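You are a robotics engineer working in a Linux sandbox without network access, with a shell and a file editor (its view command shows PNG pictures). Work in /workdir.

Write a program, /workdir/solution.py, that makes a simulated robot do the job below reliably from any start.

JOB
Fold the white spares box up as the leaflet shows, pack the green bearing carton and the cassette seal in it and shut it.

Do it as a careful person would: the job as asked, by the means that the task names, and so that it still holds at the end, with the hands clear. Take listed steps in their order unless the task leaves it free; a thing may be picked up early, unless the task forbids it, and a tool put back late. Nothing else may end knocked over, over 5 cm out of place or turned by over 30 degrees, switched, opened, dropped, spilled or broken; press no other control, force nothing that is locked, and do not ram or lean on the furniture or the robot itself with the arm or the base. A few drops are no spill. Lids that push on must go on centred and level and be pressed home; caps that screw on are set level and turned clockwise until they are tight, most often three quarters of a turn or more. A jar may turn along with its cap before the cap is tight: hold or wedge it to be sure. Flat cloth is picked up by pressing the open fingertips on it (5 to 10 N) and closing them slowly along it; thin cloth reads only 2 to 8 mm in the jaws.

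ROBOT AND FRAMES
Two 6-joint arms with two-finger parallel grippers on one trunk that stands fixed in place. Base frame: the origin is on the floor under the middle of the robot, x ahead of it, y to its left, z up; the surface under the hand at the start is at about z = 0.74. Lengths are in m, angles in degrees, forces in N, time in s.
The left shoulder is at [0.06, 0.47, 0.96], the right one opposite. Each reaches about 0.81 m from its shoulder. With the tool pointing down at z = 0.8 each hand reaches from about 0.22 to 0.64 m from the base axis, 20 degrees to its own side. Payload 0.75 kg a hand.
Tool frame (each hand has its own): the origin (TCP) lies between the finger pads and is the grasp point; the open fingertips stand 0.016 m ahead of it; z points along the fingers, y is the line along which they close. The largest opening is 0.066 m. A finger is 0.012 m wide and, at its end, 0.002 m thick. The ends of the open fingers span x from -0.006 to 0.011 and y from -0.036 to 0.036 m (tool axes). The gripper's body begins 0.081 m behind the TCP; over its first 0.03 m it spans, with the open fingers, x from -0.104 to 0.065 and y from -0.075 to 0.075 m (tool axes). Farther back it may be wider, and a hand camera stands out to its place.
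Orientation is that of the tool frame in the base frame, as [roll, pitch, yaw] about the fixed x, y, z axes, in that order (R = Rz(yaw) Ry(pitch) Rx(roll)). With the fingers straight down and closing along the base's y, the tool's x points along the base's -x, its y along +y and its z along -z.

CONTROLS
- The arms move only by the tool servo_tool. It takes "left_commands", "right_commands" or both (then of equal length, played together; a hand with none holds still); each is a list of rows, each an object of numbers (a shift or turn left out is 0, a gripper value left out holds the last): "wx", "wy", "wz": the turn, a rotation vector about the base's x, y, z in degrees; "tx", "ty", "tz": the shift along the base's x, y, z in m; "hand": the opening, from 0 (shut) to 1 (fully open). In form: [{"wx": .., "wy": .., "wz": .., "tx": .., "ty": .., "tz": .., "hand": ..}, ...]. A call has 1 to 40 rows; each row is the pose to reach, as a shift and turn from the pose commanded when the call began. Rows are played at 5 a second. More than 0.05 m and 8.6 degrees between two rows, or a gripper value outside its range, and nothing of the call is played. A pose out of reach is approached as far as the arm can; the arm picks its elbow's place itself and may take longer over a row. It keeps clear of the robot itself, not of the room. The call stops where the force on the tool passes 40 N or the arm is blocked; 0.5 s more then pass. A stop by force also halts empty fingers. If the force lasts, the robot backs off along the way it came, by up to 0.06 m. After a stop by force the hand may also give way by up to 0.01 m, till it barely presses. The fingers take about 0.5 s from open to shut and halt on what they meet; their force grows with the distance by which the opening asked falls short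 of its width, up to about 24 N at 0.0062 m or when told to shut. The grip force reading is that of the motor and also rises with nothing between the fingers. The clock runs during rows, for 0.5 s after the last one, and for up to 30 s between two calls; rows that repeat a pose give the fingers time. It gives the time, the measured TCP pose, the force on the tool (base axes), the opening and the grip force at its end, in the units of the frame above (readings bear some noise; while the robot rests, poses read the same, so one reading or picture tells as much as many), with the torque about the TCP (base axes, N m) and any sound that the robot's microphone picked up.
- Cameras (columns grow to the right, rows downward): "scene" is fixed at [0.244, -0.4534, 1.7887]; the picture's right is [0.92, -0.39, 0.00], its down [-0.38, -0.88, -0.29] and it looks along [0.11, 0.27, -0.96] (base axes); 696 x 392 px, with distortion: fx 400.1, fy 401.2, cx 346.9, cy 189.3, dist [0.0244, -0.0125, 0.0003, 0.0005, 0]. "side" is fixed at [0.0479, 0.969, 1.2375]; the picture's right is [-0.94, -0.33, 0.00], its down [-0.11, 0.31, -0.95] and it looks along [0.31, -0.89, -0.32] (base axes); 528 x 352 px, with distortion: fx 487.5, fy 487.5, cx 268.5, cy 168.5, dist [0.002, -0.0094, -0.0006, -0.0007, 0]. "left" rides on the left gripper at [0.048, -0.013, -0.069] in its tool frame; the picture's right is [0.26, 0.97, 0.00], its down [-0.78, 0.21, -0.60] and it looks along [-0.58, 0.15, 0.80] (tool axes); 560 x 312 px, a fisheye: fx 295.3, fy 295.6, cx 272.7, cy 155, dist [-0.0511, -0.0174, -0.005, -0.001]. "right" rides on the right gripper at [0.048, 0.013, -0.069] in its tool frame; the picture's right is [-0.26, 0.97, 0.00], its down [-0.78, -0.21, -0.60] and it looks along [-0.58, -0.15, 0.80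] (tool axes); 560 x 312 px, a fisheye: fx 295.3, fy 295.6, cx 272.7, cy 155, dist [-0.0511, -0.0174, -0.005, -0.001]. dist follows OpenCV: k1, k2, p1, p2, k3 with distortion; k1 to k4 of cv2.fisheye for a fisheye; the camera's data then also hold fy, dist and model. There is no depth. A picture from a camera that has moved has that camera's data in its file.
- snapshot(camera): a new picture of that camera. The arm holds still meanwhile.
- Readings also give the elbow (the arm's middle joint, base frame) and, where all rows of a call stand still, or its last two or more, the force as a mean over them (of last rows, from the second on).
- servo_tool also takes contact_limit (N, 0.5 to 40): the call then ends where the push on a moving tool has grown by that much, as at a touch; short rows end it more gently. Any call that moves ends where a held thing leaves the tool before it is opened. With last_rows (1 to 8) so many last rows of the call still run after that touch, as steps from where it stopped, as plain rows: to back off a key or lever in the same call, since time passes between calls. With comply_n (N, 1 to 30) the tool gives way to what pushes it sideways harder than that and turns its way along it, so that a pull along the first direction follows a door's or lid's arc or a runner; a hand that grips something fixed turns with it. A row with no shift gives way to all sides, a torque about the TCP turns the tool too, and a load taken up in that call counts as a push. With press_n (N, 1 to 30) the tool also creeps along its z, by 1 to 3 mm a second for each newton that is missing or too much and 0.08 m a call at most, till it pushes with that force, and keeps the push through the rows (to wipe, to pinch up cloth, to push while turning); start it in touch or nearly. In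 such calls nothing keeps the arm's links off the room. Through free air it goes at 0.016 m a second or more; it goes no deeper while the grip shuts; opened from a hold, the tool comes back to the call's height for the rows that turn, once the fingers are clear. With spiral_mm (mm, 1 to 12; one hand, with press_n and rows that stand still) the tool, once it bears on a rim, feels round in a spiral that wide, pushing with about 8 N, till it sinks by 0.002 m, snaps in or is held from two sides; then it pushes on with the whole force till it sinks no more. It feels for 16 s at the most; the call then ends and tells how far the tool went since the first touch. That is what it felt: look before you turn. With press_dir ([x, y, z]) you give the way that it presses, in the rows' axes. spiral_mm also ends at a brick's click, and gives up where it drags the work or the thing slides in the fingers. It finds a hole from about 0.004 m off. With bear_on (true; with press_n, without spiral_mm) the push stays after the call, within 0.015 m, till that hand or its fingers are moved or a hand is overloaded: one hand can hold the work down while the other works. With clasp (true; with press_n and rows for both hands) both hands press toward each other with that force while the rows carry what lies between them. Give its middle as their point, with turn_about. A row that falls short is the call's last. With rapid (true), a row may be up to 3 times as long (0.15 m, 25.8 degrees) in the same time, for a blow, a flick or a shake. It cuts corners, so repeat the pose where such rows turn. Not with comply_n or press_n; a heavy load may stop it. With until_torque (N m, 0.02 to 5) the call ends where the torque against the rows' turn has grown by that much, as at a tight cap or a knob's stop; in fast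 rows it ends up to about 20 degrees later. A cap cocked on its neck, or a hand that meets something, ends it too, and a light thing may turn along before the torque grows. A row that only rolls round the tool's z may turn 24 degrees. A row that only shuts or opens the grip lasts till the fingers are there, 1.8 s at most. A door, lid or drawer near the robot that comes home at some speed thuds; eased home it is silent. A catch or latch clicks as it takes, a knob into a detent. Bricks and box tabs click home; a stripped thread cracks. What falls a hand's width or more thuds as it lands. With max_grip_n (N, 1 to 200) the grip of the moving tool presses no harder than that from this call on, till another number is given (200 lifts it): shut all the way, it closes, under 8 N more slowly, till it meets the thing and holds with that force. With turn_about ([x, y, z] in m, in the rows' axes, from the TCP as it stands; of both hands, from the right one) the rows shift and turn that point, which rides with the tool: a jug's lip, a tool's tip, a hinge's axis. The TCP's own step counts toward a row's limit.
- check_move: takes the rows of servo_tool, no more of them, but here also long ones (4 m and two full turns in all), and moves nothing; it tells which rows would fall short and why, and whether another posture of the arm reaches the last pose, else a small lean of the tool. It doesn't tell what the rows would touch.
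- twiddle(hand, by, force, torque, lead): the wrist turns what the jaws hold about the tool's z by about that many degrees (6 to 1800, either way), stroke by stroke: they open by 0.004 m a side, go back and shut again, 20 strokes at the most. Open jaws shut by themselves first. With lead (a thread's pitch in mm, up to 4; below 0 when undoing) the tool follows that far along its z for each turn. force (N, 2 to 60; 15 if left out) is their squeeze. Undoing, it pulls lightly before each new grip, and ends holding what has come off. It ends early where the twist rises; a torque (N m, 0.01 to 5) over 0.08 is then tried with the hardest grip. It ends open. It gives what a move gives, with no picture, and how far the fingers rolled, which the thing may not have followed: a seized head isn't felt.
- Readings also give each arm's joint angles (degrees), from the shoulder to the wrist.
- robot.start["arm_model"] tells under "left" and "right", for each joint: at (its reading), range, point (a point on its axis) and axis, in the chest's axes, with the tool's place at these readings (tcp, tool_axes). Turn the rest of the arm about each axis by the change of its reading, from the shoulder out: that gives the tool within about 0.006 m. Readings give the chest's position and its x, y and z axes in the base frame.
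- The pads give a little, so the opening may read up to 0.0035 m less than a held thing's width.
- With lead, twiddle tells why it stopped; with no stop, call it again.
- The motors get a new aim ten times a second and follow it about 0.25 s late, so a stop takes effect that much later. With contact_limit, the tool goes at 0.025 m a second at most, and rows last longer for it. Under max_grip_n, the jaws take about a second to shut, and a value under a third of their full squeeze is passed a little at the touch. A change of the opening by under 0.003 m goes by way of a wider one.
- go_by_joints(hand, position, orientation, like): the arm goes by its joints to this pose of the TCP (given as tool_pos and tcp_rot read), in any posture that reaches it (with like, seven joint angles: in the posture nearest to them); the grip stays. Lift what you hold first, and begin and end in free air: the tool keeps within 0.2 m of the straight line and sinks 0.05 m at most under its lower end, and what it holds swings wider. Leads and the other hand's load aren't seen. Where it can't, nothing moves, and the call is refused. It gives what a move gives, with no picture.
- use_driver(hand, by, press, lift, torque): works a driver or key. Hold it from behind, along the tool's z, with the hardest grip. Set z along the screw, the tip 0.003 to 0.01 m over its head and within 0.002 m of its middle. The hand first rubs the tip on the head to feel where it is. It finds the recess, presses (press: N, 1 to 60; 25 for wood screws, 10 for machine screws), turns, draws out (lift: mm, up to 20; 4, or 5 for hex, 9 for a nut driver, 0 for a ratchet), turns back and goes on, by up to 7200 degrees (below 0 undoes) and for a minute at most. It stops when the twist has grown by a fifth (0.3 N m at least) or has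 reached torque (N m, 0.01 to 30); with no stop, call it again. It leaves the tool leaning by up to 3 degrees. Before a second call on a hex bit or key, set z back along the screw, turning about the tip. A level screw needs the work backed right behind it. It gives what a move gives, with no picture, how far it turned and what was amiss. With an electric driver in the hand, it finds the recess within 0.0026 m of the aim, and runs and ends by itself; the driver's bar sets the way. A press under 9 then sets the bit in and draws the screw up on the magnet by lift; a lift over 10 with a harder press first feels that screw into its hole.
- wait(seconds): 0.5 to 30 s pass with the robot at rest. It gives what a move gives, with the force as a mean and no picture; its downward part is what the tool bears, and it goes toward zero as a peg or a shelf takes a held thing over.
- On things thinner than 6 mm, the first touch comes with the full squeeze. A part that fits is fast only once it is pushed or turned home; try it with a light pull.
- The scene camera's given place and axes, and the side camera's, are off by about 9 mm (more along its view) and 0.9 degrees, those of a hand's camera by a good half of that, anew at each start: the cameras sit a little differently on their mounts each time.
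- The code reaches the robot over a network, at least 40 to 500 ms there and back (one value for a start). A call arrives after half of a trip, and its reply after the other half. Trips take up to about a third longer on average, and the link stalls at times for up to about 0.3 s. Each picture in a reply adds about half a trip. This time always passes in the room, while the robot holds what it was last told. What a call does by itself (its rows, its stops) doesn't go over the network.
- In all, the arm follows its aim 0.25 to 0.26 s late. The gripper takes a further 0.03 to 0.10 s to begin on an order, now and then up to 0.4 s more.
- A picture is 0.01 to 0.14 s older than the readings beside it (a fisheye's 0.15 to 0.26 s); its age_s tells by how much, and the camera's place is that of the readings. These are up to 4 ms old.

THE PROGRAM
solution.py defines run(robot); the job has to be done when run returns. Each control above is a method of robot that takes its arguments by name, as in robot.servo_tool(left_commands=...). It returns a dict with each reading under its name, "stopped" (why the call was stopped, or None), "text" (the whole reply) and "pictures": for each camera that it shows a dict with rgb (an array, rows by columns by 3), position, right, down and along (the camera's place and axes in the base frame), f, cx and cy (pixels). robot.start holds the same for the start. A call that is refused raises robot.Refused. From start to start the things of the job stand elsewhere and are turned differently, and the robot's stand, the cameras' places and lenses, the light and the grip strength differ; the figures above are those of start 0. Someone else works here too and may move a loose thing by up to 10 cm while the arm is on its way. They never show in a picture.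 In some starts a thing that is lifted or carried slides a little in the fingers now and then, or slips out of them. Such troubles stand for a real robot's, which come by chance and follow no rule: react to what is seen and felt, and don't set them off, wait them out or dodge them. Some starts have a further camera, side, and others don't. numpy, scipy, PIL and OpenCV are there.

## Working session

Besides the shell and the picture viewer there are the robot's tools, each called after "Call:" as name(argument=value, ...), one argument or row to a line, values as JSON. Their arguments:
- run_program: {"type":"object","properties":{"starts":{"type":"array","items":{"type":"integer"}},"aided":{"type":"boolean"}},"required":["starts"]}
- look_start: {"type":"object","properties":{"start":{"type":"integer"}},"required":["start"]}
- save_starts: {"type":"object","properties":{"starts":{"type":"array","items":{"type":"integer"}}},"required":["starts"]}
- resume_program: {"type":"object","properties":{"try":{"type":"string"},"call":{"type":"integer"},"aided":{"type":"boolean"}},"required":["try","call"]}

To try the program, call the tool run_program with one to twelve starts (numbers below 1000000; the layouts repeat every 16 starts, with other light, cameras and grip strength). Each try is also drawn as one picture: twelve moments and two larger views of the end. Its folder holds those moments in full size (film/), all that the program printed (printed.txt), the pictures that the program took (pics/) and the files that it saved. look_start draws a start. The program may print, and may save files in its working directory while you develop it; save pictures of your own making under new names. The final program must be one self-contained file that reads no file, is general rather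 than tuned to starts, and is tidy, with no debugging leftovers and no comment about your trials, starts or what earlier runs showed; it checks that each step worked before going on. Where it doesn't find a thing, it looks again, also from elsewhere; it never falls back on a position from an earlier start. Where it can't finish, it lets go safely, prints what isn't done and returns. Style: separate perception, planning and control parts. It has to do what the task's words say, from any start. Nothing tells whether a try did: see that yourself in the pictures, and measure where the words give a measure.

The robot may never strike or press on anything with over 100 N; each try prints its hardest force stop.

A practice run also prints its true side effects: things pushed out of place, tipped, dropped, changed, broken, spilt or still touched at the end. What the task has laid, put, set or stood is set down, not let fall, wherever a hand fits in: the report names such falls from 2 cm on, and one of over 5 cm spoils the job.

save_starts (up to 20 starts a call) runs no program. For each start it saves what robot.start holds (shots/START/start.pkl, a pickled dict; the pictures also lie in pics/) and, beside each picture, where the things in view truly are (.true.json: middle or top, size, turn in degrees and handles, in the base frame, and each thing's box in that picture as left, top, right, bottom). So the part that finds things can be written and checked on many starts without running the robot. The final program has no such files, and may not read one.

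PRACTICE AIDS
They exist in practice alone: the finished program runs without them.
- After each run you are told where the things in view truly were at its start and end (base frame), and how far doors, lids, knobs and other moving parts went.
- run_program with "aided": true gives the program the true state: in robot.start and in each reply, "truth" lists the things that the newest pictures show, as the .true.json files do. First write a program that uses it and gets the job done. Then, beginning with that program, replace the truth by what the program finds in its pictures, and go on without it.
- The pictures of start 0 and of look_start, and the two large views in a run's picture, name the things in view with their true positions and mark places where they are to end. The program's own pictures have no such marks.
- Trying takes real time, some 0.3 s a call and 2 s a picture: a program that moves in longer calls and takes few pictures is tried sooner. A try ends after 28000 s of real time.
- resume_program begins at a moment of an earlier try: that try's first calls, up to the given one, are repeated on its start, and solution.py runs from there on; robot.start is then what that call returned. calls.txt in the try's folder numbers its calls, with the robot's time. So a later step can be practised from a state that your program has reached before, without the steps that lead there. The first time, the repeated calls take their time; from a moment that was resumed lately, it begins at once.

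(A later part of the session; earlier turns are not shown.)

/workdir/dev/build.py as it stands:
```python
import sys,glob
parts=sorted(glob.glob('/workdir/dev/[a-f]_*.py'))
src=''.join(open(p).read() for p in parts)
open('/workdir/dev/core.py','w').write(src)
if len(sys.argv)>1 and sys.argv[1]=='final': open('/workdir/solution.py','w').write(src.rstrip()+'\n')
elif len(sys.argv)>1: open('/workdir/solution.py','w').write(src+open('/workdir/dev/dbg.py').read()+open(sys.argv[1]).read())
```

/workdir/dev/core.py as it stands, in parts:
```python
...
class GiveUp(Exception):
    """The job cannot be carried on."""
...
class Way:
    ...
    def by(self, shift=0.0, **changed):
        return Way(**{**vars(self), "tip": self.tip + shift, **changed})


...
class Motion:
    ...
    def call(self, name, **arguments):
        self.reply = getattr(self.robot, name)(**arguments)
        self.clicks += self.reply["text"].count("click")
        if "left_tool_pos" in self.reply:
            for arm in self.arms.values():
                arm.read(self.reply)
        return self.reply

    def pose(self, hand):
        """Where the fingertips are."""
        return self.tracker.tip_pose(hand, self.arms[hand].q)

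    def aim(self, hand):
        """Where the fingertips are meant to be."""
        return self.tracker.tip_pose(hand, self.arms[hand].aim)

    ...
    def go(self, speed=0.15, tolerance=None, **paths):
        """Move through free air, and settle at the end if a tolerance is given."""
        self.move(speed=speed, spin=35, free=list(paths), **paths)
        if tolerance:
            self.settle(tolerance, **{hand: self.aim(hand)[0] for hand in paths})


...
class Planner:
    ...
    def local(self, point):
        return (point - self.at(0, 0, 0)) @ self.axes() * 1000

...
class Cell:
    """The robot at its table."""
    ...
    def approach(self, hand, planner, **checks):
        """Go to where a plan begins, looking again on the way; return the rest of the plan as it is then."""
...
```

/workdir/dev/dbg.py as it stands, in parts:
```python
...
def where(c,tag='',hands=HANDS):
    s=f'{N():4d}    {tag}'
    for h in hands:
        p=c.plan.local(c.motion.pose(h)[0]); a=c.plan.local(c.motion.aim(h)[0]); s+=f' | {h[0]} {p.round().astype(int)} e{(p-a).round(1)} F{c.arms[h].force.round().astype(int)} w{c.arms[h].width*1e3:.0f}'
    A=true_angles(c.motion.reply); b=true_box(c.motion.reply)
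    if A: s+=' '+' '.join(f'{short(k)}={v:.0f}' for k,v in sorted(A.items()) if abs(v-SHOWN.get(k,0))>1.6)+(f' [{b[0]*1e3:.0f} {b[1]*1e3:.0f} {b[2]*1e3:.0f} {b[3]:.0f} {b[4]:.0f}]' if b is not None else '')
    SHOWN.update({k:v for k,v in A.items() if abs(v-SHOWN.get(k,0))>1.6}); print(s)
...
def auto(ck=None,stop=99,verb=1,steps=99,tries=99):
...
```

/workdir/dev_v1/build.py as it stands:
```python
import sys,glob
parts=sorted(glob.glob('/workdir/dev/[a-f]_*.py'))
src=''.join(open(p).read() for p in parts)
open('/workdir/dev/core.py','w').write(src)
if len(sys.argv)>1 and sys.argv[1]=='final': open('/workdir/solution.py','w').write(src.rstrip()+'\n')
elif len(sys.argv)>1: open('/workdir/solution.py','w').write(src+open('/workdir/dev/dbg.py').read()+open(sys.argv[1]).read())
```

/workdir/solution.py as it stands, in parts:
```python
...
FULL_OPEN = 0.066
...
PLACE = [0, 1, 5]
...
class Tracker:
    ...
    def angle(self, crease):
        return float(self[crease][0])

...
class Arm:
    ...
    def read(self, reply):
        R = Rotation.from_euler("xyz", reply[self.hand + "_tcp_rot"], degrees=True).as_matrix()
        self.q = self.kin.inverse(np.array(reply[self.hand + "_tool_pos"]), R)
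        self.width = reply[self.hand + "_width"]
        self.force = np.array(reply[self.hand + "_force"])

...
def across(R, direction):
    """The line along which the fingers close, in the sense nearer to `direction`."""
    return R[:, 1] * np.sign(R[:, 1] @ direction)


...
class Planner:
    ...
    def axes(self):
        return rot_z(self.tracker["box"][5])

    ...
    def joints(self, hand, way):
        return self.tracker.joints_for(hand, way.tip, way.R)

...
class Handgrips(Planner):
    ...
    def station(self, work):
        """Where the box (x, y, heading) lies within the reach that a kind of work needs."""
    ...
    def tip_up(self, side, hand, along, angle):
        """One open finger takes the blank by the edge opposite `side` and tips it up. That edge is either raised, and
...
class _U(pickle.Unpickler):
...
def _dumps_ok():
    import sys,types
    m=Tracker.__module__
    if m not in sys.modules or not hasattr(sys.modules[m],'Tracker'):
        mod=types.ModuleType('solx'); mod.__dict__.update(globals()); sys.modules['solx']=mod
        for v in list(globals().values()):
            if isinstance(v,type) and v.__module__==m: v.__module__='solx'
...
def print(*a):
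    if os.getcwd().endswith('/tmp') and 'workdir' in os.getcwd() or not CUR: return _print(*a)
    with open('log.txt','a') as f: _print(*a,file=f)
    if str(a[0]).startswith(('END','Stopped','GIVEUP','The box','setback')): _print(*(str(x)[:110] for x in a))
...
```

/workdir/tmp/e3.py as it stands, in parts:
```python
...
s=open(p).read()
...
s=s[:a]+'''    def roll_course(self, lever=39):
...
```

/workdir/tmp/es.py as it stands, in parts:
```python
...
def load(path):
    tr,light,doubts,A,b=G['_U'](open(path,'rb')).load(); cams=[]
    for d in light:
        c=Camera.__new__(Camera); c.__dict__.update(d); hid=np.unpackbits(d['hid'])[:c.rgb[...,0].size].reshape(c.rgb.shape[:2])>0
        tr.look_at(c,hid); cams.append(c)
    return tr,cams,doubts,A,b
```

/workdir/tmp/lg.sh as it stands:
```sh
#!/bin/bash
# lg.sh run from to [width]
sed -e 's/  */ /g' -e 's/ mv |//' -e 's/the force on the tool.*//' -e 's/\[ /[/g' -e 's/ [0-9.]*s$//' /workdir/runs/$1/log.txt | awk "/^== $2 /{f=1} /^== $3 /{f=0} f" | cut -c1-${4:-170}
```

```bash
cd /workdir/tmp; grep "^==" ../runs/062_start51/log.txt;  ./lg.sh 062_start51 1 2 200 | grep -v " est " | head -70
```

```text
== 0 crease the near side: call 19 t=47.80
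== 1 crease the far side: call 67 t=177.70
== 2 raise the far side: call 415 t=986.50
== 3 raise the near side: call 429 t=1035.40
== 4 fold in the far back ear: call 445 t=1085.10
== 5 fold in the near back ear: call 483 t=1186.60
== 6 fold in the far front ear: call 506 t=1259.00
== 7 fold in the near front ear: call 532 t=1342.30
== 8 raise the front wall: call 558 t=1425.50
== 9 roll the inner wall over until its tabs click: call 585 t=1496.20
== 10 crease the lid: call 647 t=1641.70
== 11 raise the back wall: call 676 t=1717.50
== 12 fold in the far wing: call 701 t=1802.10
== 13 fold in the near wing: call 738 t=1925.60
== 14 fold in the flap: call 800 t=2129.60
== 15 pack the bearing carton: call 822 t=2213.80
== 16 pack the cassette seal: call 853 t=2294.20
== 17 shut the lid: call 870 t=2334.90
== 1 crease the far side: call 67 t=177.70
 78 l [-69 175 9] e[2.3 -2. 3.7] F[2 0 9] w0 | r [-1 -126 3] e[-0.6 -0.6 0.5] F[-2 -1 21] w0 front=-0 [416 -221 741 -14 0]
 92 r [111 92 3] e[-0.9 -0. 0.1] F[2 1 20] w0 far=0 [430 -238 742 -17 0]
 ! 106 stopped in row 3 (left hand): 
setback: stopped in row 3 (left hand): 
 107 l [-126 72 26] e[-0. 0.1 0.1] F[1 -6 -1] w66 [429 -239 742 -17 0]
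 109 r [110 94 5] e[-0.4 2.5 1.7] F[6 3 -1] w16 [426 -242 741 -17 0]
 123 r [108 95 3] e[1.1 1.9 0. ] F[-6 -2 24] w0 [426 -243 742 -17 0]
 ! 133 stopped in row 4 (left hand): 
setback: stopped in row 4 (left hand): 
 134 l [-125 71 26] e[-0.1 0.1 0.1] F[2 -6 0] w66 [425 -244 742 -17 0]
 136 r [108 97 5] e[0.2 1.9 1.6] F[-7 -4 3] w16 [423 -247 741 -17 0]
 151 r [110 70 3] e[-0.6 -0.1 0.5] F[3 0 26] w0 [423 -247 742 -17 0]
 ! 167 stopped in row 4 (left hand): 
setback: stopped in row 4 (left hand): 
 168 l [-123 71 26] e[-0.1 -0. 0.1] F[2 -7 -1] w66 [423 -247 742 -17 0]
 170 r [111 70 4] e[0.6 -0.1 0.6] F[-10 -5 0] w16 [422 -247 742 -17 0]
 184 r [113 71 3] e[1.7 0.6 0.3] F[5 1 26] w0 [422 -247 742 -17 0]
 ! 197 stopped in row 3 (left hand): 
setback: stopped in row 3 (left hand): 
 198 l [-128 73 26] e[-0. 0.1 0.1] F[3 -10 -2] w66 [422 -247 742 -17 0]
 200 r [114 71 5] e[1.3 0.8 1.8] F[2 1 1] w16 [418 -249 742 -17 0]
 215 r [111 89 3] e[-0.2 -0.7 0.5] F[9 5 28] w0 [419 -249 742 -17 0]
 ! 231 stopped in row 3 (left hand): 
setback: stopped in row 3 (left hand): 
 232 l [-128 73 26] e[-0.1 0. 0.1] F[2 -9 -2] w66 [419 -249 742 -17 0]
 234 r [111 89 4] e[0.5 0.1 0.3] F[12 7 -2] w16 [419 -249 742 -17 0]
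 249 r [110 90 3] e[-0.8 0.2 0.6] F[-4 -4 28] w0 [419 -249 742 -17 0]
 ! 265 stopped in row 3 (left hand): 
setback: stopped in row 3 (left hand): 
 266 l [-126 72 26] e[-0. -0. 0.1] F[1 -8 0] w66 [419 -249 742 -17 0]
 268 r [111 90 5] e[0.7 -0.2 0.8] F[-7 -4 1] w16 [419 -249 742 -17 0]
 282 r [111 91 3] e[-0.3 1.2 0.4] F[-1 -2 25] w0 [419 -249 742 -17 0]
 ! 295 stopped in row 3 (left hand): 
setback: stopped in row 3 (left hand): 
 296 l [-129 73 26] e[-0. 0.1 0.1] F[1 -7 0] w66 [418 -249 742 -17 0]
 298 r [112 91 6] e[1.1 0.2 2.1] F[-10 -6 2] w16 [418 -250 742 -17 0]
 312 r [109 88 3] e[-2.5 -1.5 0.6] F[3 0 30] w0 [420 -248 742 -17 0]
 ! 328 stopped in row 3 (left hand): 
setback: stopped in row 3 (left hand): 
 329 l [-128 72 26] e[-0. 0.1 0.1] F[2 -6 0] w66 [420 -248 742 -17 0]
 331 r [108 87 5] e[1.1 0.6 1.7] F[-10 -6 1] w16 [420 -248 742 -17 0]
 344 r [112 69 3] e[1.1 -1.1 0.4] F[9 5 26] w0 [420 -248 742 -17 0]
 ! 359 stopped in row 4 (left hand): 
setback: stopped in row 4 (left hand): 
 360 l [-124 71 26] e[-0.1 0.2 0.1] F[1 -7 -1] w66 [420 -248 742 -17 0]
 362 r [112 68 4] e[0.3 -0.5 0.4] F[-3 -1 0] w16 [415 -251 741 -17 0]
 383 l [-72 176 9] e[-0.4 -1.5 3.7] F[-5 6 13] w0 | r [1 -124 4] e[0.6 0.5 1. ] F[-1 1 14] w0 [415 -251 741 -17 0]
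 393 r [112 94 4] e[-1.2 -1.1 0.1] F[-6 -1 23] w0 [435 -237 742 -18 0]
 401 l [-101 78 86] e[-4. -1.8 -2.9] F[-1 0 -7] w66 back=3 far=11 near=28 [437 -240 761 -18 12]
 403 l [-100 80 83] e[-3. 0.3 -5.7] F[-1 1 3] w66 far=13 front=3 near=22 [438 -242 764 -17 13]
 405 l [-126 83 26] e[3.8 4.8 1.3] F[4 -10 -4] w66 back=-0 far=20 front=1 [440 -243 741 -18 0]
```

```bash
cd /workdir; cat dev/dbg.py; sed -n 1,272p dev/e_plan.py
```

```text
# ---- development aids
import pickle, time, glob, os, traceback
np.set_printoptions(precision=4,suppress=True,linewidth=170)
TRUE={'front wall':'front','wall top':'rim','inner wall':'inner','back wall':'back','lid':'lid','lid flap':'flap','left side':'far','right side':'near','left front ear':'far front ear','right front ear':'near front ear','left back ear':'far back ear','right back ear':'near back ear','left lid wing':'far wing','right lid wing':'near wing'}
def things(o):
    t=o.get('truth',[]); return t['things'] if isinstance(t,dict) else t
def true_angles(o): return {TRUE[t['name'][17:]]:t['now'] for t in things(o) if t['name'][17:] in TRUE}
def true_box(o):
    for t in things(o):
        if t['name']=='white spares box': return np.array([*t['centre'],wrap(t['yaw']-180),t['tilt']])
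def short(n): return ''.join(w[0] for w in n.split()) if ' ' in n else n
def overlay(tr,cams,scale=2):
    out=[];k=0; ag=tr.agree
    for cam in cams:
        im=cv2.resize(cam.rgb[...,::-1].copy(),None,fx=scale,fy=scale,interpolation=cv2.INTER_CUBIC)
        idx,px,mark=cam.marks
        for u,a,m in zip(px,ag[k:k+len(idx)],mark): cv2.circle(im,tuple(((u+.5)*scale-.5).round().astype(int)),1,[(0,255,0),(255,255,0),(255,0,0),(0,255,255)][m] if a else (0,0,255),-1)
        k+=len(idx); out.append(im)
    return out
class Logged:
    def __init__(s,robot,n=0): s.r=robot; s.start=robot.start; s.Refused=robot.Refused; s.n=n; s.pics={}
    def __getattr__(s,name):
        def f(**k):
            o=getattr(s.r,name)(**k); s.n+=1
            if name=='snapshot': s.pics[k['camera']]=o
            if o.get('stopped') or any(w in o['text'] for w in('sound','reach','heard','click')): print('   !',s.n,(o.get('stopped') or '')[:80],[l[:90] for l in o['text'].split('\n') if not l.startswith(('left_','right_','chest','time','stop')) and 'joints allow' not in l])
            return o
        return f
CUR=[]; SHOWN={}; VERB=[1]; KEEP=[1]
def N(): return CUR[0].motion.robot.n
_est=Tracker.estimate
def _est2(s,cams,doubts):
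    if not CUR: return _est(s,cams,doubts)
    o=CUR[0].motion.robot.pics.get('scene',{}); A=true_angles(o); b=true_box(o)
    if KEEP[0]:
        light=[{k:v for k,v in vars(c).items() if k not in('tints','warm','plain','light','marks')}|{'hid':np.packbits(np.isnan(c.light))} for c in cams]
        pickle.dump((s,light,doubts,A,b),open(f'es_{N():03d}.pkl','wb'))
    t=time.time(); e=_est(s,cams,doubts)
    sh=[]
    for c in cams:
        er,H,w=s.measure_box(c,0.003,F_PANEL>=0); m=c.marks[2]!=GROOVE; sh.append(f'{c.name[0]}{((np.abs(er)<2)&(w>0))[m].mean() if m.any() else 0:.2f}/{m.sum()}')
    out=f'{N():4d}  est {" ".join(sh)} box {(s.x[PLACE]*[1e3,1e3,1]).round(1)}'
    if b is not None: out+=f' err {((s.x[PLACE]-b[[0,1,3]])*[1e3,1e3,1]).round(1)}'
    for k in CREASES:
        if k in doubts or abs(s.angle(k)-A.get(k,s.angle(k)))>5: out+=f' {short(k)}={s.angle(k):.0f}~{s.spread(k)[0]:.1f}'+(f'({share(e,k):.2f})' if k in doubts else '')+(f'T{A[k]:.0f}' if k in A else '')
    print(out+f' {time.time()-t:.1f}s'); return e
Tracker.estimate=_est2
_fb=Tracker.fit_box
def save(c,tag):
    rb=c.motion.robot; rep=c.motion.reply; c.motion.robot=c.motion.reply=None
    c.saved_at=rep.get('time_s',0); pickle.dump((c,rb.n),open(f'ck_{tag}.pkl','wb')); c.motion.robot,c.motion.reply=rb,rep
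class _U(pickle.Unpickler):
    def find_class(s,m,n): return globals()[n] if n in globals() and not m.startswith(('numpy','scipy','builtins')) else super().find_class(m,n)
def _dumps_ok():
    import sys,types
    m=Tracker.__module__
    if m not in sys.modules or not hasattr(sys.modules[m],'Tracker'):
        mod=types.ModuleType('solx'); mod.__dict__.update(globals()); sys.modules['solx']=mod
        for v in list(globals().values()):
            if isinstance(v,type) and v.__module__==m: v.__module__='solx'
def begin(robot,ck=None):
    _dumps_ok(); CUR.clear()
    if ck:
        c,n=_U(open(ck,'rb')).load()
        c.motion.robot=Logged(robot,n); c.motion.reply=robot.start
    else: c=Job(Logged(robot))
    CUR.append(c); return c
def where(c,tag='',hands=HANDS):
    s=f'{N():4d}    {tag}'
    for h in hands:
        p=c.plan.local(c.motion.pose(h)[0]); a=c.plan.local(c.motion.aim(h)[0]); s+=f' | {h[0]} {p.round().astype(int)} e{(p-a).round(1)} F{c.arms[h].force.round().astype(int)} w{c.arms[h].width*1e3:.0f}'
    A=true_angles(c.motion.reply); b=true_box(c.motion.reply)
    if A: s+=' '+' '.join(f'{short(k)}={v:.0f}' for k,v in sorted(A.items()) if abs(v-SHOWN.get(k,0))>1.6)+(f' [{b[0]*1e3:.0f} {b[1]*1e3:.0f} {b[2]*1e3:.0f} {b[3]:.0f} {b[4]:.0f}]' if b is not None else '')
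    SHOWN.update({k:v for k,v in A.items() if abs(v-SHOWN.get(k,0))>1.6}); print(s)
_call=Motion.call; _move=Motion.move; INFREE=[0]
def _move2(s,speed=0.12,spin=28,free=(),**paths):
    if free or not CUR or not VERB[0]: return _move(s,speed,spin,free,**paths)
    if len(paths)==1 and VERB[0]>1:
        (h,ways),=paths.items()
        for k in range(0,len(ways),VERB[0]-1): _move(s,speed,spin,free,**{h:ways[k:k+VERB[0]-1]}); where(CUR[0],f'w{k}',[h])
        return
    _move(s,speed,spin,free,**paths); where(CUR[0],'mv',list(paths))
Motion.move=_move2
_learn=Arm.learn; LAGS=[]; _send=Motion.send
def _learn2(s,before):
    t0=s.told; ad=s.adrift; _learn(s,before)
    LAGS.append((s.hand,N() if CUR else 0,ad,before,s.q.copy(),s.aim.copy(),s.lag.copy(),t0,s.told))
    if CUR and os.path.exists('log.txt'): pickle.dump(LAGS,open('lags.pkl','wb'))
Arm.learn=_learn2
def why(s,hand,q,width,other,frames,touching):
    balls,(middles,turns,halves)=s.balls(hand,q,width),s.blocks; G={'joints':(Kinematics.margin(q)/1000,0)}
    def put(k,a): G[k]=(a.min(),int(a.argmin()))
    put('other',(np.linalg.norm(balls[:,None,:3]-other[:,:3],axis=2)-balls[:,3:]-other[:,3]).min(1)-.012)
    o=np.linalg.norm(np.maximum(np.abs(np.einsum("bki,kij->bkj",balls[:,None,:3]-middles,turns))-halves,0),axis=2)-balls[:,3:]+s.leeway
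    for k in range(o.shape[1]): put(f'block{k}',o[:,k])
    if touching: balls=balls.copy(); balls[FINGER_BALLS,3]=-1
    put('table',balls[:,2]-balls[:,3]-TABLE_Z)
    for name,(R,t) in frames.items():
        sp=(balls[:,:3]-t)@R; b=np.maximum((sp@PANELS[name].normals.T-PANELS[name].limits).max(1),0); put(name,np.hypot(b,sp[:,2])-balls[:,3]-CARD/2)
    return ' '.join(f'{k}:{v[0]*1e3:.0f}(b{v[1]})' for k,v in sorted(G.items(),key=lambda e:e[1])[:2])
_choose=Planner.choose
def _choose2(s,hand,options,others=(),touching=True):
    t=time.time(); who=traceback.extract_stack()[-2].name
    try: r=_choose(s,hand,options,others,touching)
    except Setback:
        print('        choose',who,hand,'failed',round(s.least_room))
        other=s.other_balls(hand,others)
        res=sorted(((min(rs:=[s.room(hand,s.joints(hand,w),w.width,other,f,touching) for w,f in p]),i,rs,p) for i,(_,_,p) in enumerate(options)),key=lambda e:-e[0])
        for _,i,rs,p in res[:2]:
            j=int(np.argmin(rs)); print('          option',i,np.round(rs),'worst q',s.joints(hand,p[j][0]).round(),'tip',s.local(p[j][0].tip).round(),why(s,hand,s.joints(hand,p[j][0]),p[j][0].width,other,p[j][1],touching))
        raise
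    way=r if isinstance(r,Way) else r[0]; R=s.axes().T@way.R
    d=f'{who} {hand} room {s.least_room:.0f} tilt {np.degrees(np.arccos(np.clip(-R[2,2],-1,1))):.0f} to {bearing_of(R[:,2]):.0f} br {bearing_of(-R[:,0]):.0f}'
    if d!=SHOWN.get(who) and (s.least_room<VERB[0]*6 or VERB[0]>1):
        other=s.other_balls(hand,others); p=[o[2] for o in options if o[1] is r][0]; w,f=min(p,key=lambda e:s.room(hand,s.joints(hand,e[0]),e[0].width,other,e[1],touching))
        print(f'        {d} tip {s.local(way.tip).round()} {s.local(r[-1].tip).round() if who=='packing' else ''} {why(s,hand,s.joints(hand,w),w.width,other,f,touching)} ({time.time()-t:.1f}s)')
    SHOWN[who]=d; return r
Planner.choose=_choose2
_find=Item.find
def _find2(s,cam,limits,within=np.inf):
    r=_find(s,cam,limits,within)
    if CUR:
        T=[t for t in things(CUR[0].motion.robot.pics.get(cam.name,{})) if s.name in t['name']]
        if cam.name!='scene' or not r or SHOWN.get(s.name) is None or np.abs(SHOWN[s.name]-s.place)[:2].max()>.004:
            print(f'{N():4d}    {s.name} by {cam.name}: {r} q{s.quality:.2f}',s.place,'true',(T[0]['centre'],T[0].get('yaw')) if T else '')
        SHOWN[s.name]=s.place
    return r
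Item.find=_find2
_co=Job.carry_out
def _co2(s,step):
    k=[x.name for x in s.steps()].index(step.name)
    if 'time_s' not in s.motion.reply: s.motion.call('wait',seconds=0.5)
    save(s,str(k)); TRIED[0]=0
    print(f'== {k} {step.name}: call {N()} t={s.motion.reply.get("time_s",0):.2f}'); _co(s,step)
    if k>=STOP[0]: raise GiveUp('asked to stop')
Job.carry_out=_co2; STOP=[99]
_att=Job.attempt; TRIED=[0]; CAP=[99]
def _att2(s,action,doubts):
    if TRIED[0]>=CAP[0]: raise GiveUp('tries used')
    _att(s,action,doubts); TRIED[0]+='move_box' not in action.__code__.co_names
Job.attempt=_att2
_print=print
def print(*a):
    if os.getcwd().endswith('/tmp') and 'workdir' in os.getcwd() or not CUR: return _print(*a)
    with open('log.txt','a') as f: _print(*a,file=f)
    if str(a[0]).startswith(('END','Stopped','GIVEUP','The box','setback')): _print(*(str(x)[:110] for x in a))
def which(robot,runs):
    t=robot.start.get('time_s',0); best=[]
    for run in runs.split():
        for d in glob.glob(f'/workdir/runs/{run}*'):
            for l in open(d+'/log.txt' if os.path.exists(d+'/log.txt') else d+'/printed.txt'):
                if l.startswith('== '): k=int(l.split()[1]); best.append((abs(float(l.split('t=')[-1])-t),f'{d}/ck_{k}.pkl',k))
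    return min(best)[1:]
def auto(ck=None,stop=99,verb=1,steps=99,tries=99):
    def run(robot):
        STOP[0]=stop; VERB[0]=verb; CAP[0]=tries
        path,k=which(robot,ck) if isinstance(ck,str) else ck(robot) if ck else (None,0); c=begin(robot,path); print('from',path)
        if not ck: c.run()
        else:
            try:
                for step in c.steps()[k:k+steps]: c.carry_out(step)
            except GiveUp as e: print('GIVEUP',e)
        save(c,'end'); print('END call',N(),'t',c.motion.reply.get('time_s'),{short(k):round(c.tracker.angle(k)) for k in CREASES})
    return run
# ======================================================================================
# Planning: postures, free paths, and the waypoints of each handgrip
# ======================================================================================

TOP = 1000 * CARD
FINGER_BALLS = np.array([0, 1, 2, 5, 6, 7])


def bearing_of(v):
    return np.degrees(np.arctan2(v[1], v[0]))


def swung(point, hinge, degrees):
    """A point turned about a hinge (pivot, axis)."""
    return hinge[0] + turn(hinge[1], degrees) @ (point - hinge[0])


def across(R, direction):
    """The line along which the fingers close, in the sense nearer to `direction`."""
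    return R[:, 1] * np.sign(R[:, 1] @ direction)


def in_plane(bearing, flip):
    """Tool axes, in the blank's frame, for jaws that clamp the card and point along it."""
    along = rot_z(bearing) @ EX
    return np.c_[np.cross(flip * EZ, along), flip * EZ, along]


def standing_on(spot, R, width=0.0):
    """The waypoint that puts the fingertips' lowest corner on a spot."""
    corners = np.array([(x, y, 0) for x in (-0.0048, 0.0048) for y in (-0.002, 0.002)]) @ R.T
    return Way(spot - corners[corners[:, 2] < corners[:, 2].min() + 3e-4].mean(0), R, width)


def in_free_air(ways):
    return [(way, {}) for way in ways]


class Planner:
    """Finds postures and paths with room to spare. The frame of work is the box's (mm, z up from the table)."""

    def __init__(self, arms, tracker):
        self.arms, self.tracker = arms, tracker
        self.furnish(None, [])

    def furnish(self, tray, low_things):
        """Set the blocks (middle, heading, half sizes) to keep out of: the robot's beam, the leaflet behind the
        work, the tote beyond the tray, and low things that may be passed closely."""
        far = max(0.65, self.tracker.table_edge + 0.37)
        left = 0.38 if tray is None else np.clip(0.027 + tray[0][1] + np.abs(rot_z(tray[1])[1]) @ tray[2], 0.33, 0.5)
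        corners = np.array([[(-1, -1, 0), (0.185, 1, 0.88)], [(far + 0.01, -0.55, 0), (1, 0.1, 0.79)],
                            [(far + 0.04, -0.55, 0), (1, 0.1, 0.88)], [(far + 0.07, -0.55, 0), (1, 0.1, 1.02)],
                            [(0.27, left, 0), (0.85, 0.85, 0.826)], [(0.29, left + 0.04, 0), (0.85, 0.85, 0.86)]])
        blocks = [((low + high) / 2, 0.0, (high - low) / 2) for low, high in corners] + low_things
        self.blocks = [np.array(column) for column in zip(*[(middle, rot_z(h), half) for middle, h, half in blocks])]
        self.leeway = 0.006 * (np.arange(len(blocks)) >= len(corners))
        self.work_limits = np.array([(self.tracker.table_edge + 0.01, -0.45), (far + 0.04, left + 0.03)])

    def at(self, x, y, z):
        box = self.tracker["box"]
        return np.array([box[0], box[1], TABLE_Z]) + self.axes() @ np.array([x, y, z]) / 1000

    def axes(self):
        return rot_z(self.tracker["box"][5])

    def local(self, point):
        return (point - self.at(0, 0, 0)) @ self.axes() * 1000

    def lean(self, yaw, tilt=0.0, toward=0.0, sideways=0.0):
        """Tool axes in the box's frame, rolled by `sideways` about the level line along `toward`."""
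        return self.axes() @ turn(rot_z(toward) @ EX, sideways) @ pointing(yaw, tilt, toward)

    def hinge(self, crease):
        """A point on a crease and the direction about which it folds."""
        R, t = self.tracker.frames()[crease]
        return R @ PANELS[crease].pivot + t, R @ PANELS[crease].axis

    def on_panel(self, name, x, y, **angles):
        """A point of a panel's outer face, given by its place on the blank."""
        face, t = self.tracker.frames(**angles)[name]
        return face @ [x / 1000, y / 1000, -CARD / 2] + t

    def away(self, hand, point):
        return bearing_of(point - self.arms[hand].kin.shoulder)

    def joints(self, hand, way):
        return self.tracker.joints_for(hand, way.tip, way.R)

    def balls(self, hand, q, width):
        """Balls (x, y, z, radius) that cover the hand and the forearm."""
        tcp, R = self.tracker.tool_pose(hand, q)
        elbow, wrist = self.arms[hand].kin.forward(q + self.tracker[hand + " joints"])[2][2:4]
        balls, u = hand_balls(hand, width), np.linspace(0, 1, 7)[:, None]
        return np.r_[np.c_[tcp + balls[:, :3] @ R.T, balls[:, 3]], np.c_[wrist + (elbow - wrist) * u, 0.04 + 0.02 * u]]

    def other_balls(self, hand, ways=()):
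        """Balls that cover the other arm at these waypoints, or else where it is."""
        other = HANDS[hand == "left"]
        postures = [(self.joints(other, way), way.width) for way in ways if way.tip is not None]
        return np.vstack([self.balls(other, q, width) for q, width in postures or [(self.arms[other].q, self.arms[other].width)]])

    def gaps(self, points):
        """The distance from each point to each block."""
        middles, turns, halves = self.blocks
        outside = np.abs(np.einsum("bki,kij->bkj", points[:, None] - middles, turns)) - halves
        return np.linalg.norm(np.maximum(outside, 0), axis=2)

    def room(self, hand, q, width, other, frames, touching=False):
        """Least clearance (mm) or joint margin (degrees) of a posture. Touching fingers do not count."""
        margin = Kinematics.margin(q)
        if margin < 0:
            return margin - 50
        balls = self.balls(hand, q, width)
        gaps = [(np.linalg.norm(balls[:, None, :3] - other[:, :3], axis=2) - balls[:, 3:] - other[:, 3]).min() - 0.012]
        gaps.append((self.gaps(balls[:, :3]) - balls[:, 3:] + self.leeway).min())
        if touching:
            balls = np.delete(balls, FINGER_BALLS, 0)
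        gaps.append((balls[:, 2] - balls[:, 3]).min() - TABLE_Z)
        for name, (R, t) in frames.items():
            spots = (balls[:, :3] - t) @ R
            beside = np.maximum((spots @ PANELS[name].normals.T - PANELS[name].limits).max(1), 0)
            gaps.append((np.hypot(beside, spots[:, 2]) - balls[:, 3]).min() - CARD / 2)
        return min(margin, 1000 * min(gaps))

    def room_at(self, hand, way):
        return self.room(hand, self.joints(hand, way), way.width, self.other_balls(hand), self.tracker.frames())

    def choose(self, hand, options, others=(), touching=True):
        """Of options (cost, result, [(way, frames), ...]), the result of the one with most room for its cost."""
        other, best = self.other_balls(hand, others), (-np.inf, None, -np.inf)
        for cost, result, path in sorted(options, key=lambda option: option[0]):
            room, last = 12, None
            for way, frames in path:
                if room - cost <= best[0]:
                    break
                q = self.joints(hand, way)
                jump = last is not None and np.abs(q - last).max() > 150
                room, last = -99 if jump else min(room, self.room(hand, q, way.width, other, frames, touching)), q
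            if room - cost > best[0]:
                best = (room - cost, result, room)
        self.least_room = best[2]
        if best[2] < (-6 if touching else 5):
            raise Setback(f"the {hand} hand finds no posture with enough room")
        return best[1]

    def route(self, hand, goal):
        """Waypoints through free air to `goal`, along straight lines in the joints."""
        arm, other, frames = self.arms[hand], self.other_balls(hand), self.tracker.frames()
        width = max(arm.width, goal.width)
        start, end = arm.aim, self.joints(hand, goal)
        needed = [min(14, self.room(hand, q, width, other, frames) - 1) for q in (start, end)]

        def line(q0, q1):
            count = int(np.abs((q1 - q0) * [1, 1, 1, 0.4, 0.6, 0.3]).max() / 2.5) + 1
            return [q0 + (q1 - q0) * u for u in np.arange(1, count + 1) / count]

        def raised(q, height, aside=0.0):
            tip, R = self.tracker.tip_pose(hand, q)
            return self.tracker.joints_for(hand, tip + [0, aside * np.sign(arm.kin.shoulder[1]), height], R)

        def spare(q):
            need = min(14, *(n + 0.5 * np.abs(q - e)[:3].max() for n, e in zip(needed, (start, end))))
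            return self.room(hand, q, width, other, frames) - need

        random, best = np.random.default_rng(0), (-np.inf, None)
        plans = [[]] + [[raised(start, h), raised(end, h)] for h in (0.03, 0.07, 0.12, 0.2)]
        for height, aside in product((0.02, 0.06), (0.07, 0.14)):
            plans += [[raised(start, height, aside)], [raised(end, height, aside)]]
        for _ in range(80):
            middle = (start + end) / 2 + random.normal(0, [14, 10, 12, 15, 15, 15]) - [0, 14, 4, 0, 0, 0]
            plans.append([raised(start, random.uniform(0, 0.08)), middle, raised(end, random.uniform(0, 0.08))])
        for corners in plans:
            corners = [start, *corners, end]
            path, least = [q for q0, q1 in zip(corners, corners[1:]) for q in line(q0, q1)], np.inf
            for q in path:
                least = min(least, spare(q))
                if least <= best[0]:
                    break
            best = max(best, (least, path), key=lambda entry: entry[0])
            if least >= 0:
                break
        if best[0] < -12:
            raise Setback(f"the {hand} hand finds no free path")
        return [Way(*self.tracker.tip_pose(hand, q), goal.width) for q in best[1]]

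    def park(self, hand):
        s = 1 if hand == "left" else -1
        return Way(np.array([0.265, s * 0.55, 0.99]), pointing(-20 * s * (s < 0)), FULL_OPEN)

    def view(self, hand, target, distance, yaws, price=lambda sight: 8 * sight[2]):
        """A posture from which the hand's camera sees `target`, along the line of sight with the least price."""
        (place, axes), frames, options = camera_mount(hand), self.tracker.frames(), []
        sight = unit(axes @ [0, -0.2, 1])
        for yaw, tilt in product(yaws, range(-24, 45, 6)):
            R = pointing(yaw, tilt, yaw)
            way = Way(target - R @ (sight * distance + place - EZ * TIP_AHEAD), R, FULL_OPEN)
            options.append((price(R @ sight), way, [(way, frames)]))
        return self.choose(hand, options, touching=False)

    def view_of(self, crease, unlike):
        """A posture of the right hand that shows how far a crease is folded, from none of the directions `unlike`."""
        frames = self.tracker.frames()
        R, t = frames[crease]
        corners = PANELS[crease].outline @ R.T + t
        target = corners.mean(0)

        def price(sight):
            rays = corners + 0.2 * (target - corners) - (target - 0.26 * sight)
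            hidden = first_hit(frames, target - 0.26 * sight, unit(rays))[0] < np.linalg.norm(rays, axis=1) - 0.008
            return (8 * abs(abs(sight @ R[:, 2]) - 0.45) + 6 * abs(sight @ R @ PANELS[crease].axis) * (crease[-3:] != "ear") +
                    8 * hidden.mean() + 3 * sight[2] + 8 * sum(max(sight @ other - 0.7, 0) / 0.3 for other in unlike))

        return self.view("right", target, 0.26, range(-120, 181, 20), price)


class Handgrips(Planner):
    """The waypoints of each handgrip. Each list begins in free air."""

    def station(self, work):
        """Where the box (x, y, heading) lies within the reach that a kind of work needs."""
        edge = self.tracker.table_edge
        late, x = max(0.0, edge - 0.29), max(0.345, edge + 0.062)
        return np.array({"sides": (0.43 + 0.6 * late, -0.235 + 0.3 * late, -18),
                         "ears": (0.405 + 0.25 * late, -0.245 - 0.2 * late, 80 * late),
                         "walls": (0.378 + 0.55 * late, -0.128, 5),
                         "wing": (0.365 + 0.8 * late, -0.13 + 0.4 * late, -4),
                         "packing": (x, -0.135 + 0.5 * (x - 0.345), 20)}[work])

    def pin(self, hand, spots, force, others=(), states=()):
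        """Shut fingers press down on one of the spots, the first ones by choice."""
        states, options = states or [self.tracker.frames()], []
        for (number, spot), tilt, yaw in product(enumerate(spots), (0, 12, 22, 30, 37, 43), range(-120, 121, 30)):
            point = self.at(*spot)
            away = self.away(hand, point)
            overhanging = point[0] < self.tracker.table_edge + 0.015
            for swerve in (0, -25, 25, -50, 50) if tilt else (0,):
                way = standing_on(point, pointing(away + yaw, tilt, away + swerve))
                options.append((20 * overhanging + number + tilt / 15 + abs(yaw) / 150 + abs(swerve) / 60, way, [(way, state) for state in states]))
        way = self.choose(hand, options, others)
        return [way.by(0.02 * EZ), way, Way(push=-force * EZ)]

    def drag(self, hand, goal):
        """A fingertip on the flat blank goes along as it slides to `goal`."""
        start, options = self.tracker.x[PLACE], []
        spots = [(-30, 180), (-75, 180), (-75, 128), (30, 180)] if hand == "left" else [(0, -125), (-60, -125), (-60, -220)]
        for (number, spot), first, last in product(enumerate(spots), range(0, 45, 7), range(0, 45, 7)):
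            points = [np.array([x, y, TABLE_Z + CARD]) + rot_z(yaw) @ [*spot, 0] / 1000 for x, y, yaw in np.linspace(start, goal, 7)]
            away = self.away(hand, points[3])
            ways = [standing_on(point, pointing(away, tilt, away)) for point, tilt in zip(points, np.linspace(first, last, 7))]
            options.append((2 * number + first / 15 + abs(last - first) / 7, ways, in_free_air(ways[::3])))
        ways = self.choose(hand, options, [self.park(HANDS[hand == "left"])])
        for before, way in zip(ways, ways[1:]):
            way.push = 3.5 * unit(way.tip - before.tip + 1e-9) - 8 * EZ
        return [ways[0].by(0.02 * EZ), *ways]

    def side_grip(self, spots, places, others=()):
        """The right hand grips a side wall at one of the spots (side, y) and takes the box through `places`
        (x, y, heading, lift)."""
        frames, options = self.tracker.frames(), []
        for (number, (s, along)), yaw, roll in product(enumerate(spots), (90, -90), (0, -12, 12, -24, 24)):
            axes = self.axes().T @ self.lean(yaw, 3, 90 + 90 * s, roll)
            ways = [Way(np.array([x, y, TABLE_Z + lift]) + rot_z(heading) @ [s * 0.0975, along / 1000, 0.02], rot_z(heading) @ axes, 0.0)
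                    for x, y, heading, lift in places]
            astride = ways[0].by(0.004 * s * self.axes()[:, 0], width=0.036)
            options.append((number + abs(roll) / 5, [astride.by(0.05 * EZ), astride, *ways], [(astride, frames), (ways[-1], {})]))
        return self.choose("right", options, others)

    def tipped(self, side, degrees):
        """The blank when it is tipped up about a side that stays on the table."""
        (pivot, axis), (R, t) = self.hinge(side), self.tracker.box_frame()
        return panel_frames({side: degrees}, turn(-axis, degrees) @ R, swung(t, (pivot, -axis), degrees))
```

View /workdir/runs/062_start62/film.png

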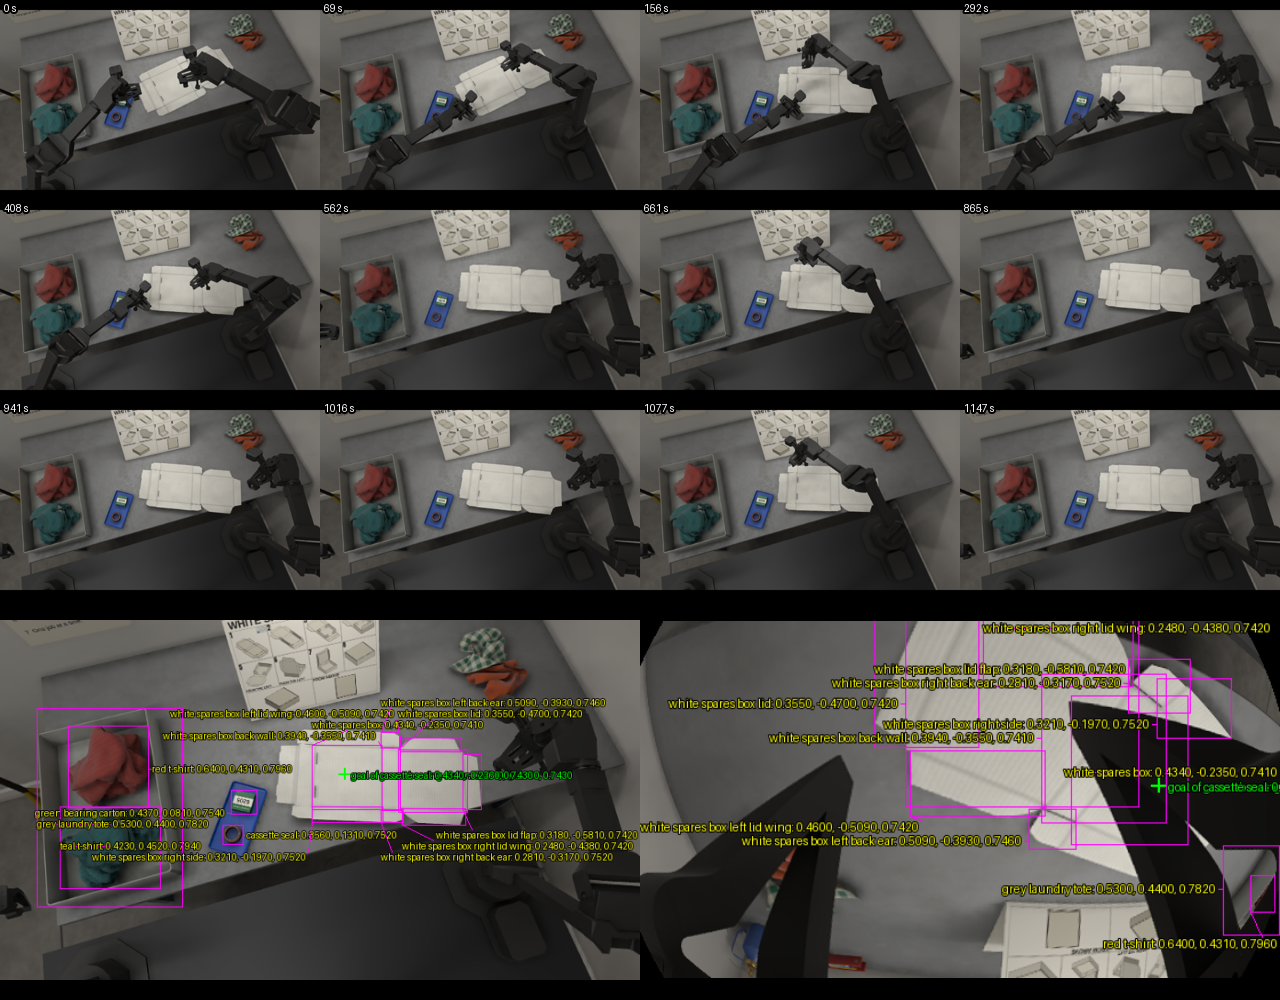

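```bash
cd /workdir/tmp; cat es.py; cat > t1.py <<'E'
import sys,pickle,glob,numpy as np
sys.argv=['x']
src=open('/workdir/solution.py').read()
exec(src)
_dumps_ok()
for d in sorted(glob.glob('/workdir/runs/062_*'))+['/workdir/runs/060_start46','/workdir/runs/060_start35']:
    c,n=_U(open(d+'/ck_1.pkl','rb')).load()
    tr=c.tracker; g=c.plan.station('sides')
    tr.x[PLACE]=g
    ways=c.plan.tip_up('far','left',70,50)
    o=ways[1]; R=o.R; inward=c.plan.axes()[:,0]
    fing=o.tip-FULL_OPEN/2*across(R,inward)
    stops=open(d+'/log.txt').read().split('== 1 ')[1].split('== 2 ')[0].count('setback')
    print(d[-7:],'edge %.3f'%tr.table_edge,'near %.0f'%tr.angle('near'),'finger',fing.round(3),'q',c.plan.joints('left',o).round(),'z',(c.plan.axes().T@R[:,2]).round(2),'stops',stops)
E
python t1.py 2>&1 | grep -v "room"
```

```text
"""load(es file) -> tracker, cameras, doubts, true angles, true box"""
import sys,types,pickle,os,glob,numpy as np
mod=types.ModuleType('solx'); sys.modules['solx']=mod; G=mod.__dict__
exec(compile(open('/workdir/dev/core.py').read()+open('/workdir/dev/dbg.py').read(),'solution.py','exec'),G)
globals().update({k:v for k,v in G.items() if k[0]!='_' and k!='print'})
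def load(path):
    tr,light,doubts,A,b=G['_U'](open(path,'rb')).load(); cams=[]
    for d in light:
        c=Camera.__new__(Camera); c.__dict__.update(d); hid=np.unpackbits(d['hid'])[:c.rgb[...,0].size].reshape(c.rgb.shape[:2])>0
        tr.look_at(c,hid); cams.append(c)
    return tr,cams,doubts,A,b
start48 edge 0.264 near 21 finger [ 0.305 -0.121  0.745] q [-72.  63.  65.  64.  21. -29.] z [ 0.64 -0.31 -0.7 ] stops 0
start49 edge 0.240 near 22 finger [ 0.305 -0.121  0.745] q [-72.  63.  64.  64.  24. -26.] z [ 0.64 -0.31 -0.7 ] stops 0
start50 edge 0.252 near 15 finger [ 0.303 -0.12   0.745] q [-72.  63.  64.  61.  23. -28.] z [ 0.64 -0.31 -0.7 ] stops 0
start51 edge 0.264 near 14 finger [ 0.303 -0.12   0.745] q [-71.  63.  65.  62.  22. -29.] z [ 0.64 -0.31 -0.7 ] stops 9
start52 edge 0.244 near 16 finger [ 0.304 -0.12   0.745] q [-71.  63.  65.  61.  25. -25.] z [ 0.64 -0.31 -0.7 ] stops 0
start54 edge 0.260 near 15 finger [ 0.303 -0.12   0.745] q [-73.  62.  66.  64.  22. -28.] z [ 0.64 -0.31 -0.7 ] stops 0
start55 edge 0.248 near 16 finger [ 0.304 -0.12   0.745] q [-72.  63.  64.  63.  22. -26.] z [ 0.64 -0.31 -0.7 ] stops 0
start57 edge 0.296 near 16 finger [ 0.307 -0.119  0.744] q [-73.  65.  58.  48.  29.  -6.] z [ 0.64 -0.21 -0.74] stops 0
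start59 edge 0.224 near 20 finger [ 0.305 -0.121  0.744] q [-73.  65.  58.  52.  30. -15.] z [ 0.64 -0.21 -0.74] stops 1
start61 edge 0.324 near 17 finger [ 0.324 -0.11   0.744] q [-72.  65.  58.  54.  28. -11.] z [ 0.64 -0.21 -0.74] stops 0
start62 edge 0.236 near 22 finger [ 0.305 -0.121  0.745] q [-71.  63.  66.  64.  21. -26.] z [ 0.64 -0.31 -0.7 ] stops 10
start63 edge 0.300 near 15 finger [ 0.309 -0.117  0.745] q [-71.  63.  65.  61.  22. -24.] z [ 0.64 -0.31 -0.7 ] stops 0
start46 edge 0.236 near 16 finger [ 0.304 -0.12   0.745] q [-71.  63.  66.  64.  21. -26.] z [ 0.64 -0.31 -0.7 ] stops 3
start35 edge 0.264 near 24 finger [ 0.306 -0.121  0.745] q [-71.  63.  64.  61.  21. -28.] z [ 0.64 -0.31 -0.7 ] stops 0
```

```bash
cd /workdir; cat > tmp/x.py <<'E'
def _le(s,hand,planner):
    outside,*ways=s.approach(hand,planner)
    m=s.motion
    where(s,'above',[hand])
    m.go(speed=0.05,tolerance=0.0015,**{hand:[outside]}); where(s,'outside',[hand]); print(m.reply['text'][:900])
    print('lower finger',s.plan.local(m.pose(hand)[0]-FULL_OPEN/2*across(outside.R,s.plan.axes()[:,0])))
    s.motion.call('snapshot',camera='left'); s.motion.call('snapshot',camera='scene')
    with suppress(Exception): s.motion.call('snapshot',camera='side')
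    for u in np.linspace(0,1,7)[1:]:
        try: _move(m,0.05,28,(),**{hand:[outside.by(u*(ways[0].tip-outside.tip))]})
        except Setback as e: print(e); print(m.reply['text'][:900]); break
        where(s,f'in {u:.2f}',[hand]); print('     q',s.arms[hand].q.round(1),'aim',s.arms[hand].aim.round(1))
    s.motion.call('snapshot',camera='left'); s.motion.call('snapshot',camera='scene')
    with suppress(Exception): s.motion.call('snapshot',camera='side')
    raise GiveUp('seen')
Cell.lift_edge=_le
run=auto(ck='062_start62',verb=1)
E
python dev/build.py tmp/x.py
```

```text
(no output)
```

Call:
resume_program(
  try="062_start62",
  call=118,
  aided=true,
)

```text
start 62: the program ran to its end; ended at 360 s after 29 calls; force stops 0; side effects: spares box left side is still touched; picture: runs/063_start62/film.png
truly, at the start (base frame, m): white spares box middle [0.461, -0.232, 0.741], turned -169.0 degrees; green bearing carton middle [0.437, 0.081, 0.754], turned 61.0 degrees; white spares box inside top [0.461, -0.234, 0.743], turned -169.0 degrees; cassette seal middle [0.356, 0.131, 0.752], turned -122.0 degrees; white spares box right side middle [0.341, -0.255, 0.741], turned to 0.0 degrees (shut 90.0, open 0.0); blue order tray middle [0.396, 0.106, 0.746], turned 58.0 degrees; white spares box inner wall middle [0.426, -0.052, 0.741], turned to 0.0 degrees (shut 90.0, open 0.0); white spares box right back ear middle [0.365, -0.379, 0.741], turned to 0.0 degrees (shut 90.0, open 0.0); white spares box wall top middle [0.432, -0.08, 0.741], turned to -0.0 degrees (shut 90.0, open 0.0); white spares box right front ear middle [0.317, -0.13, 0.741], turned to -0.0 degrees (shut 90.0, open 0.0); white spares box front wall middle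 [0.437, -0.108, 0.741], turned to -0.0 degrees (shut 90.0, open 0.0); white spares box back wall middle [0.485, -0.357, 0.741], turned to -0.0 degrees (shut 90.0, open 0.0); white spares box right lid wing middle [0.398, -0.5, 0.741], turned to 0.0 degrees (shut 90.0, open 0.0); white spares box left front ear middle [0.556, -0.084, 0.741], turned to -0.0 degrees (shut 90.0, open 0.0); white spares box left side middle [0.58, -0.209, 0.741], turned to 0.0 degrees (shut 90.0, open 0.0); white spares box lid middle [0.507, -0.476, 0.741], turned to 0.0 degrees (shut 90.0, open 0.0)
truly, at the end (base frame, m): white spares box middle [0.423, -0.248, 0.748], turned 161.0 degrees; green bearing carton middle [0.437, 0.081, 0.754], turned 61.0 degrees; white spares box inside top [0.423, -0.25, 0.75], turned 161.0 degrees; cassette seal middle [0.356, 0.131, 0.752], turned -122.0 degrees; white spares box left front ear middle [0.579, -0.167, 0.742], turned to 0.6 degrees (shut 90.0, open 0.0); white spares box right front ear middle [0.353, -0.09, 0.767], turned to 0.9 degrees (shut 90.0, open 0.0); white spares box right side middle [0.311, -0.21, 0.767], turned to 25.7 degrees (shut 90.0, open 0.0); white spares box left side middle [0.538, -0.287, 0.741], turned to 3.9 degrees (shut 90.0, open 0.0); white spares box front wall middle [0.464, -0.128, 0.748], turned to 0.9 degrees (shut 90.0, open 0.0); white spares box wall top middle [0.473, -0.101, 0.749], turned to -0.1 degrees (shut 90.0, open 0.0); white spares box inner wall middle [0.482, -0.075, 0.749], turned to -0.0 degrees (shut 90.0, open 0.0); white spares box right back ear middle [0.271, -0.33, 0.767], turned to 0.2 degrees (shut 90.0, open 0.0); box leaflet middle [0.782, -0.211, 0.873], turned -92.0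 degrees; white spares box left back ear middle [0.497, -0.407, 0.742], turned to 0.0 degrees (shut 90.0, open 0.0); white spares box back wall middle [0.382, -0.368, 0.749], turned to 1.1 degrees (shut 90.0, open 0.0); blue order tray middle [0.396, 0.106, 0.746], turned 58.0 degrees
truly, parts that move: white spares box right side turns from 90 (shut) to 0 (open) degrees: 0 at the start, -0.1 to 50.5 on the way, 25.7 at the end; white spares box inner wall turns from 90 (shut) to 0 (open) degrees: 0 at the start, 0 to 0.1 on the way, -0 at the end; white spares box right back ear turns from 90 (shut) to 0 (open) degrees: 0 at the start, 0 to 0.2 on the way, 0.2 at the end; white spares box wall top turns from 90 (shut) to 0 (open) degrees: -0 at the start, -0.2 to -0 on the way, -0.1 at the end; white spares box right front ear turns from 90 (shut) to 0 (open) degrees: -0 at the start, -0 to 1.3 on the way, 0.9 at the end; white spares box front wall turns from 90 (shut) to 0 (open) degrees: -0 at the start, -0 to 8.1 on the way, 0.9 at the end; white spares box back wall turns from 90 (shut) to 0 (open) degrees: -0 at the start, -0.1 to 12.6 on the way, 1.1 at the end; white spares box right lid wing turns from 90 (shut) to 0 (open) degrees: 0 at the start, 0 to 1.4 on the way, 1.4 at the end
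GIVEUP seen
END call 147 t None {'front': 0, 'rim': 0, 'inner': 0, 'back': 0, 'lid': 0, 'flap': 0, 'far': 0, 'ffe': 0, 'fbe': 0, 'fw': 0, 'nea
```

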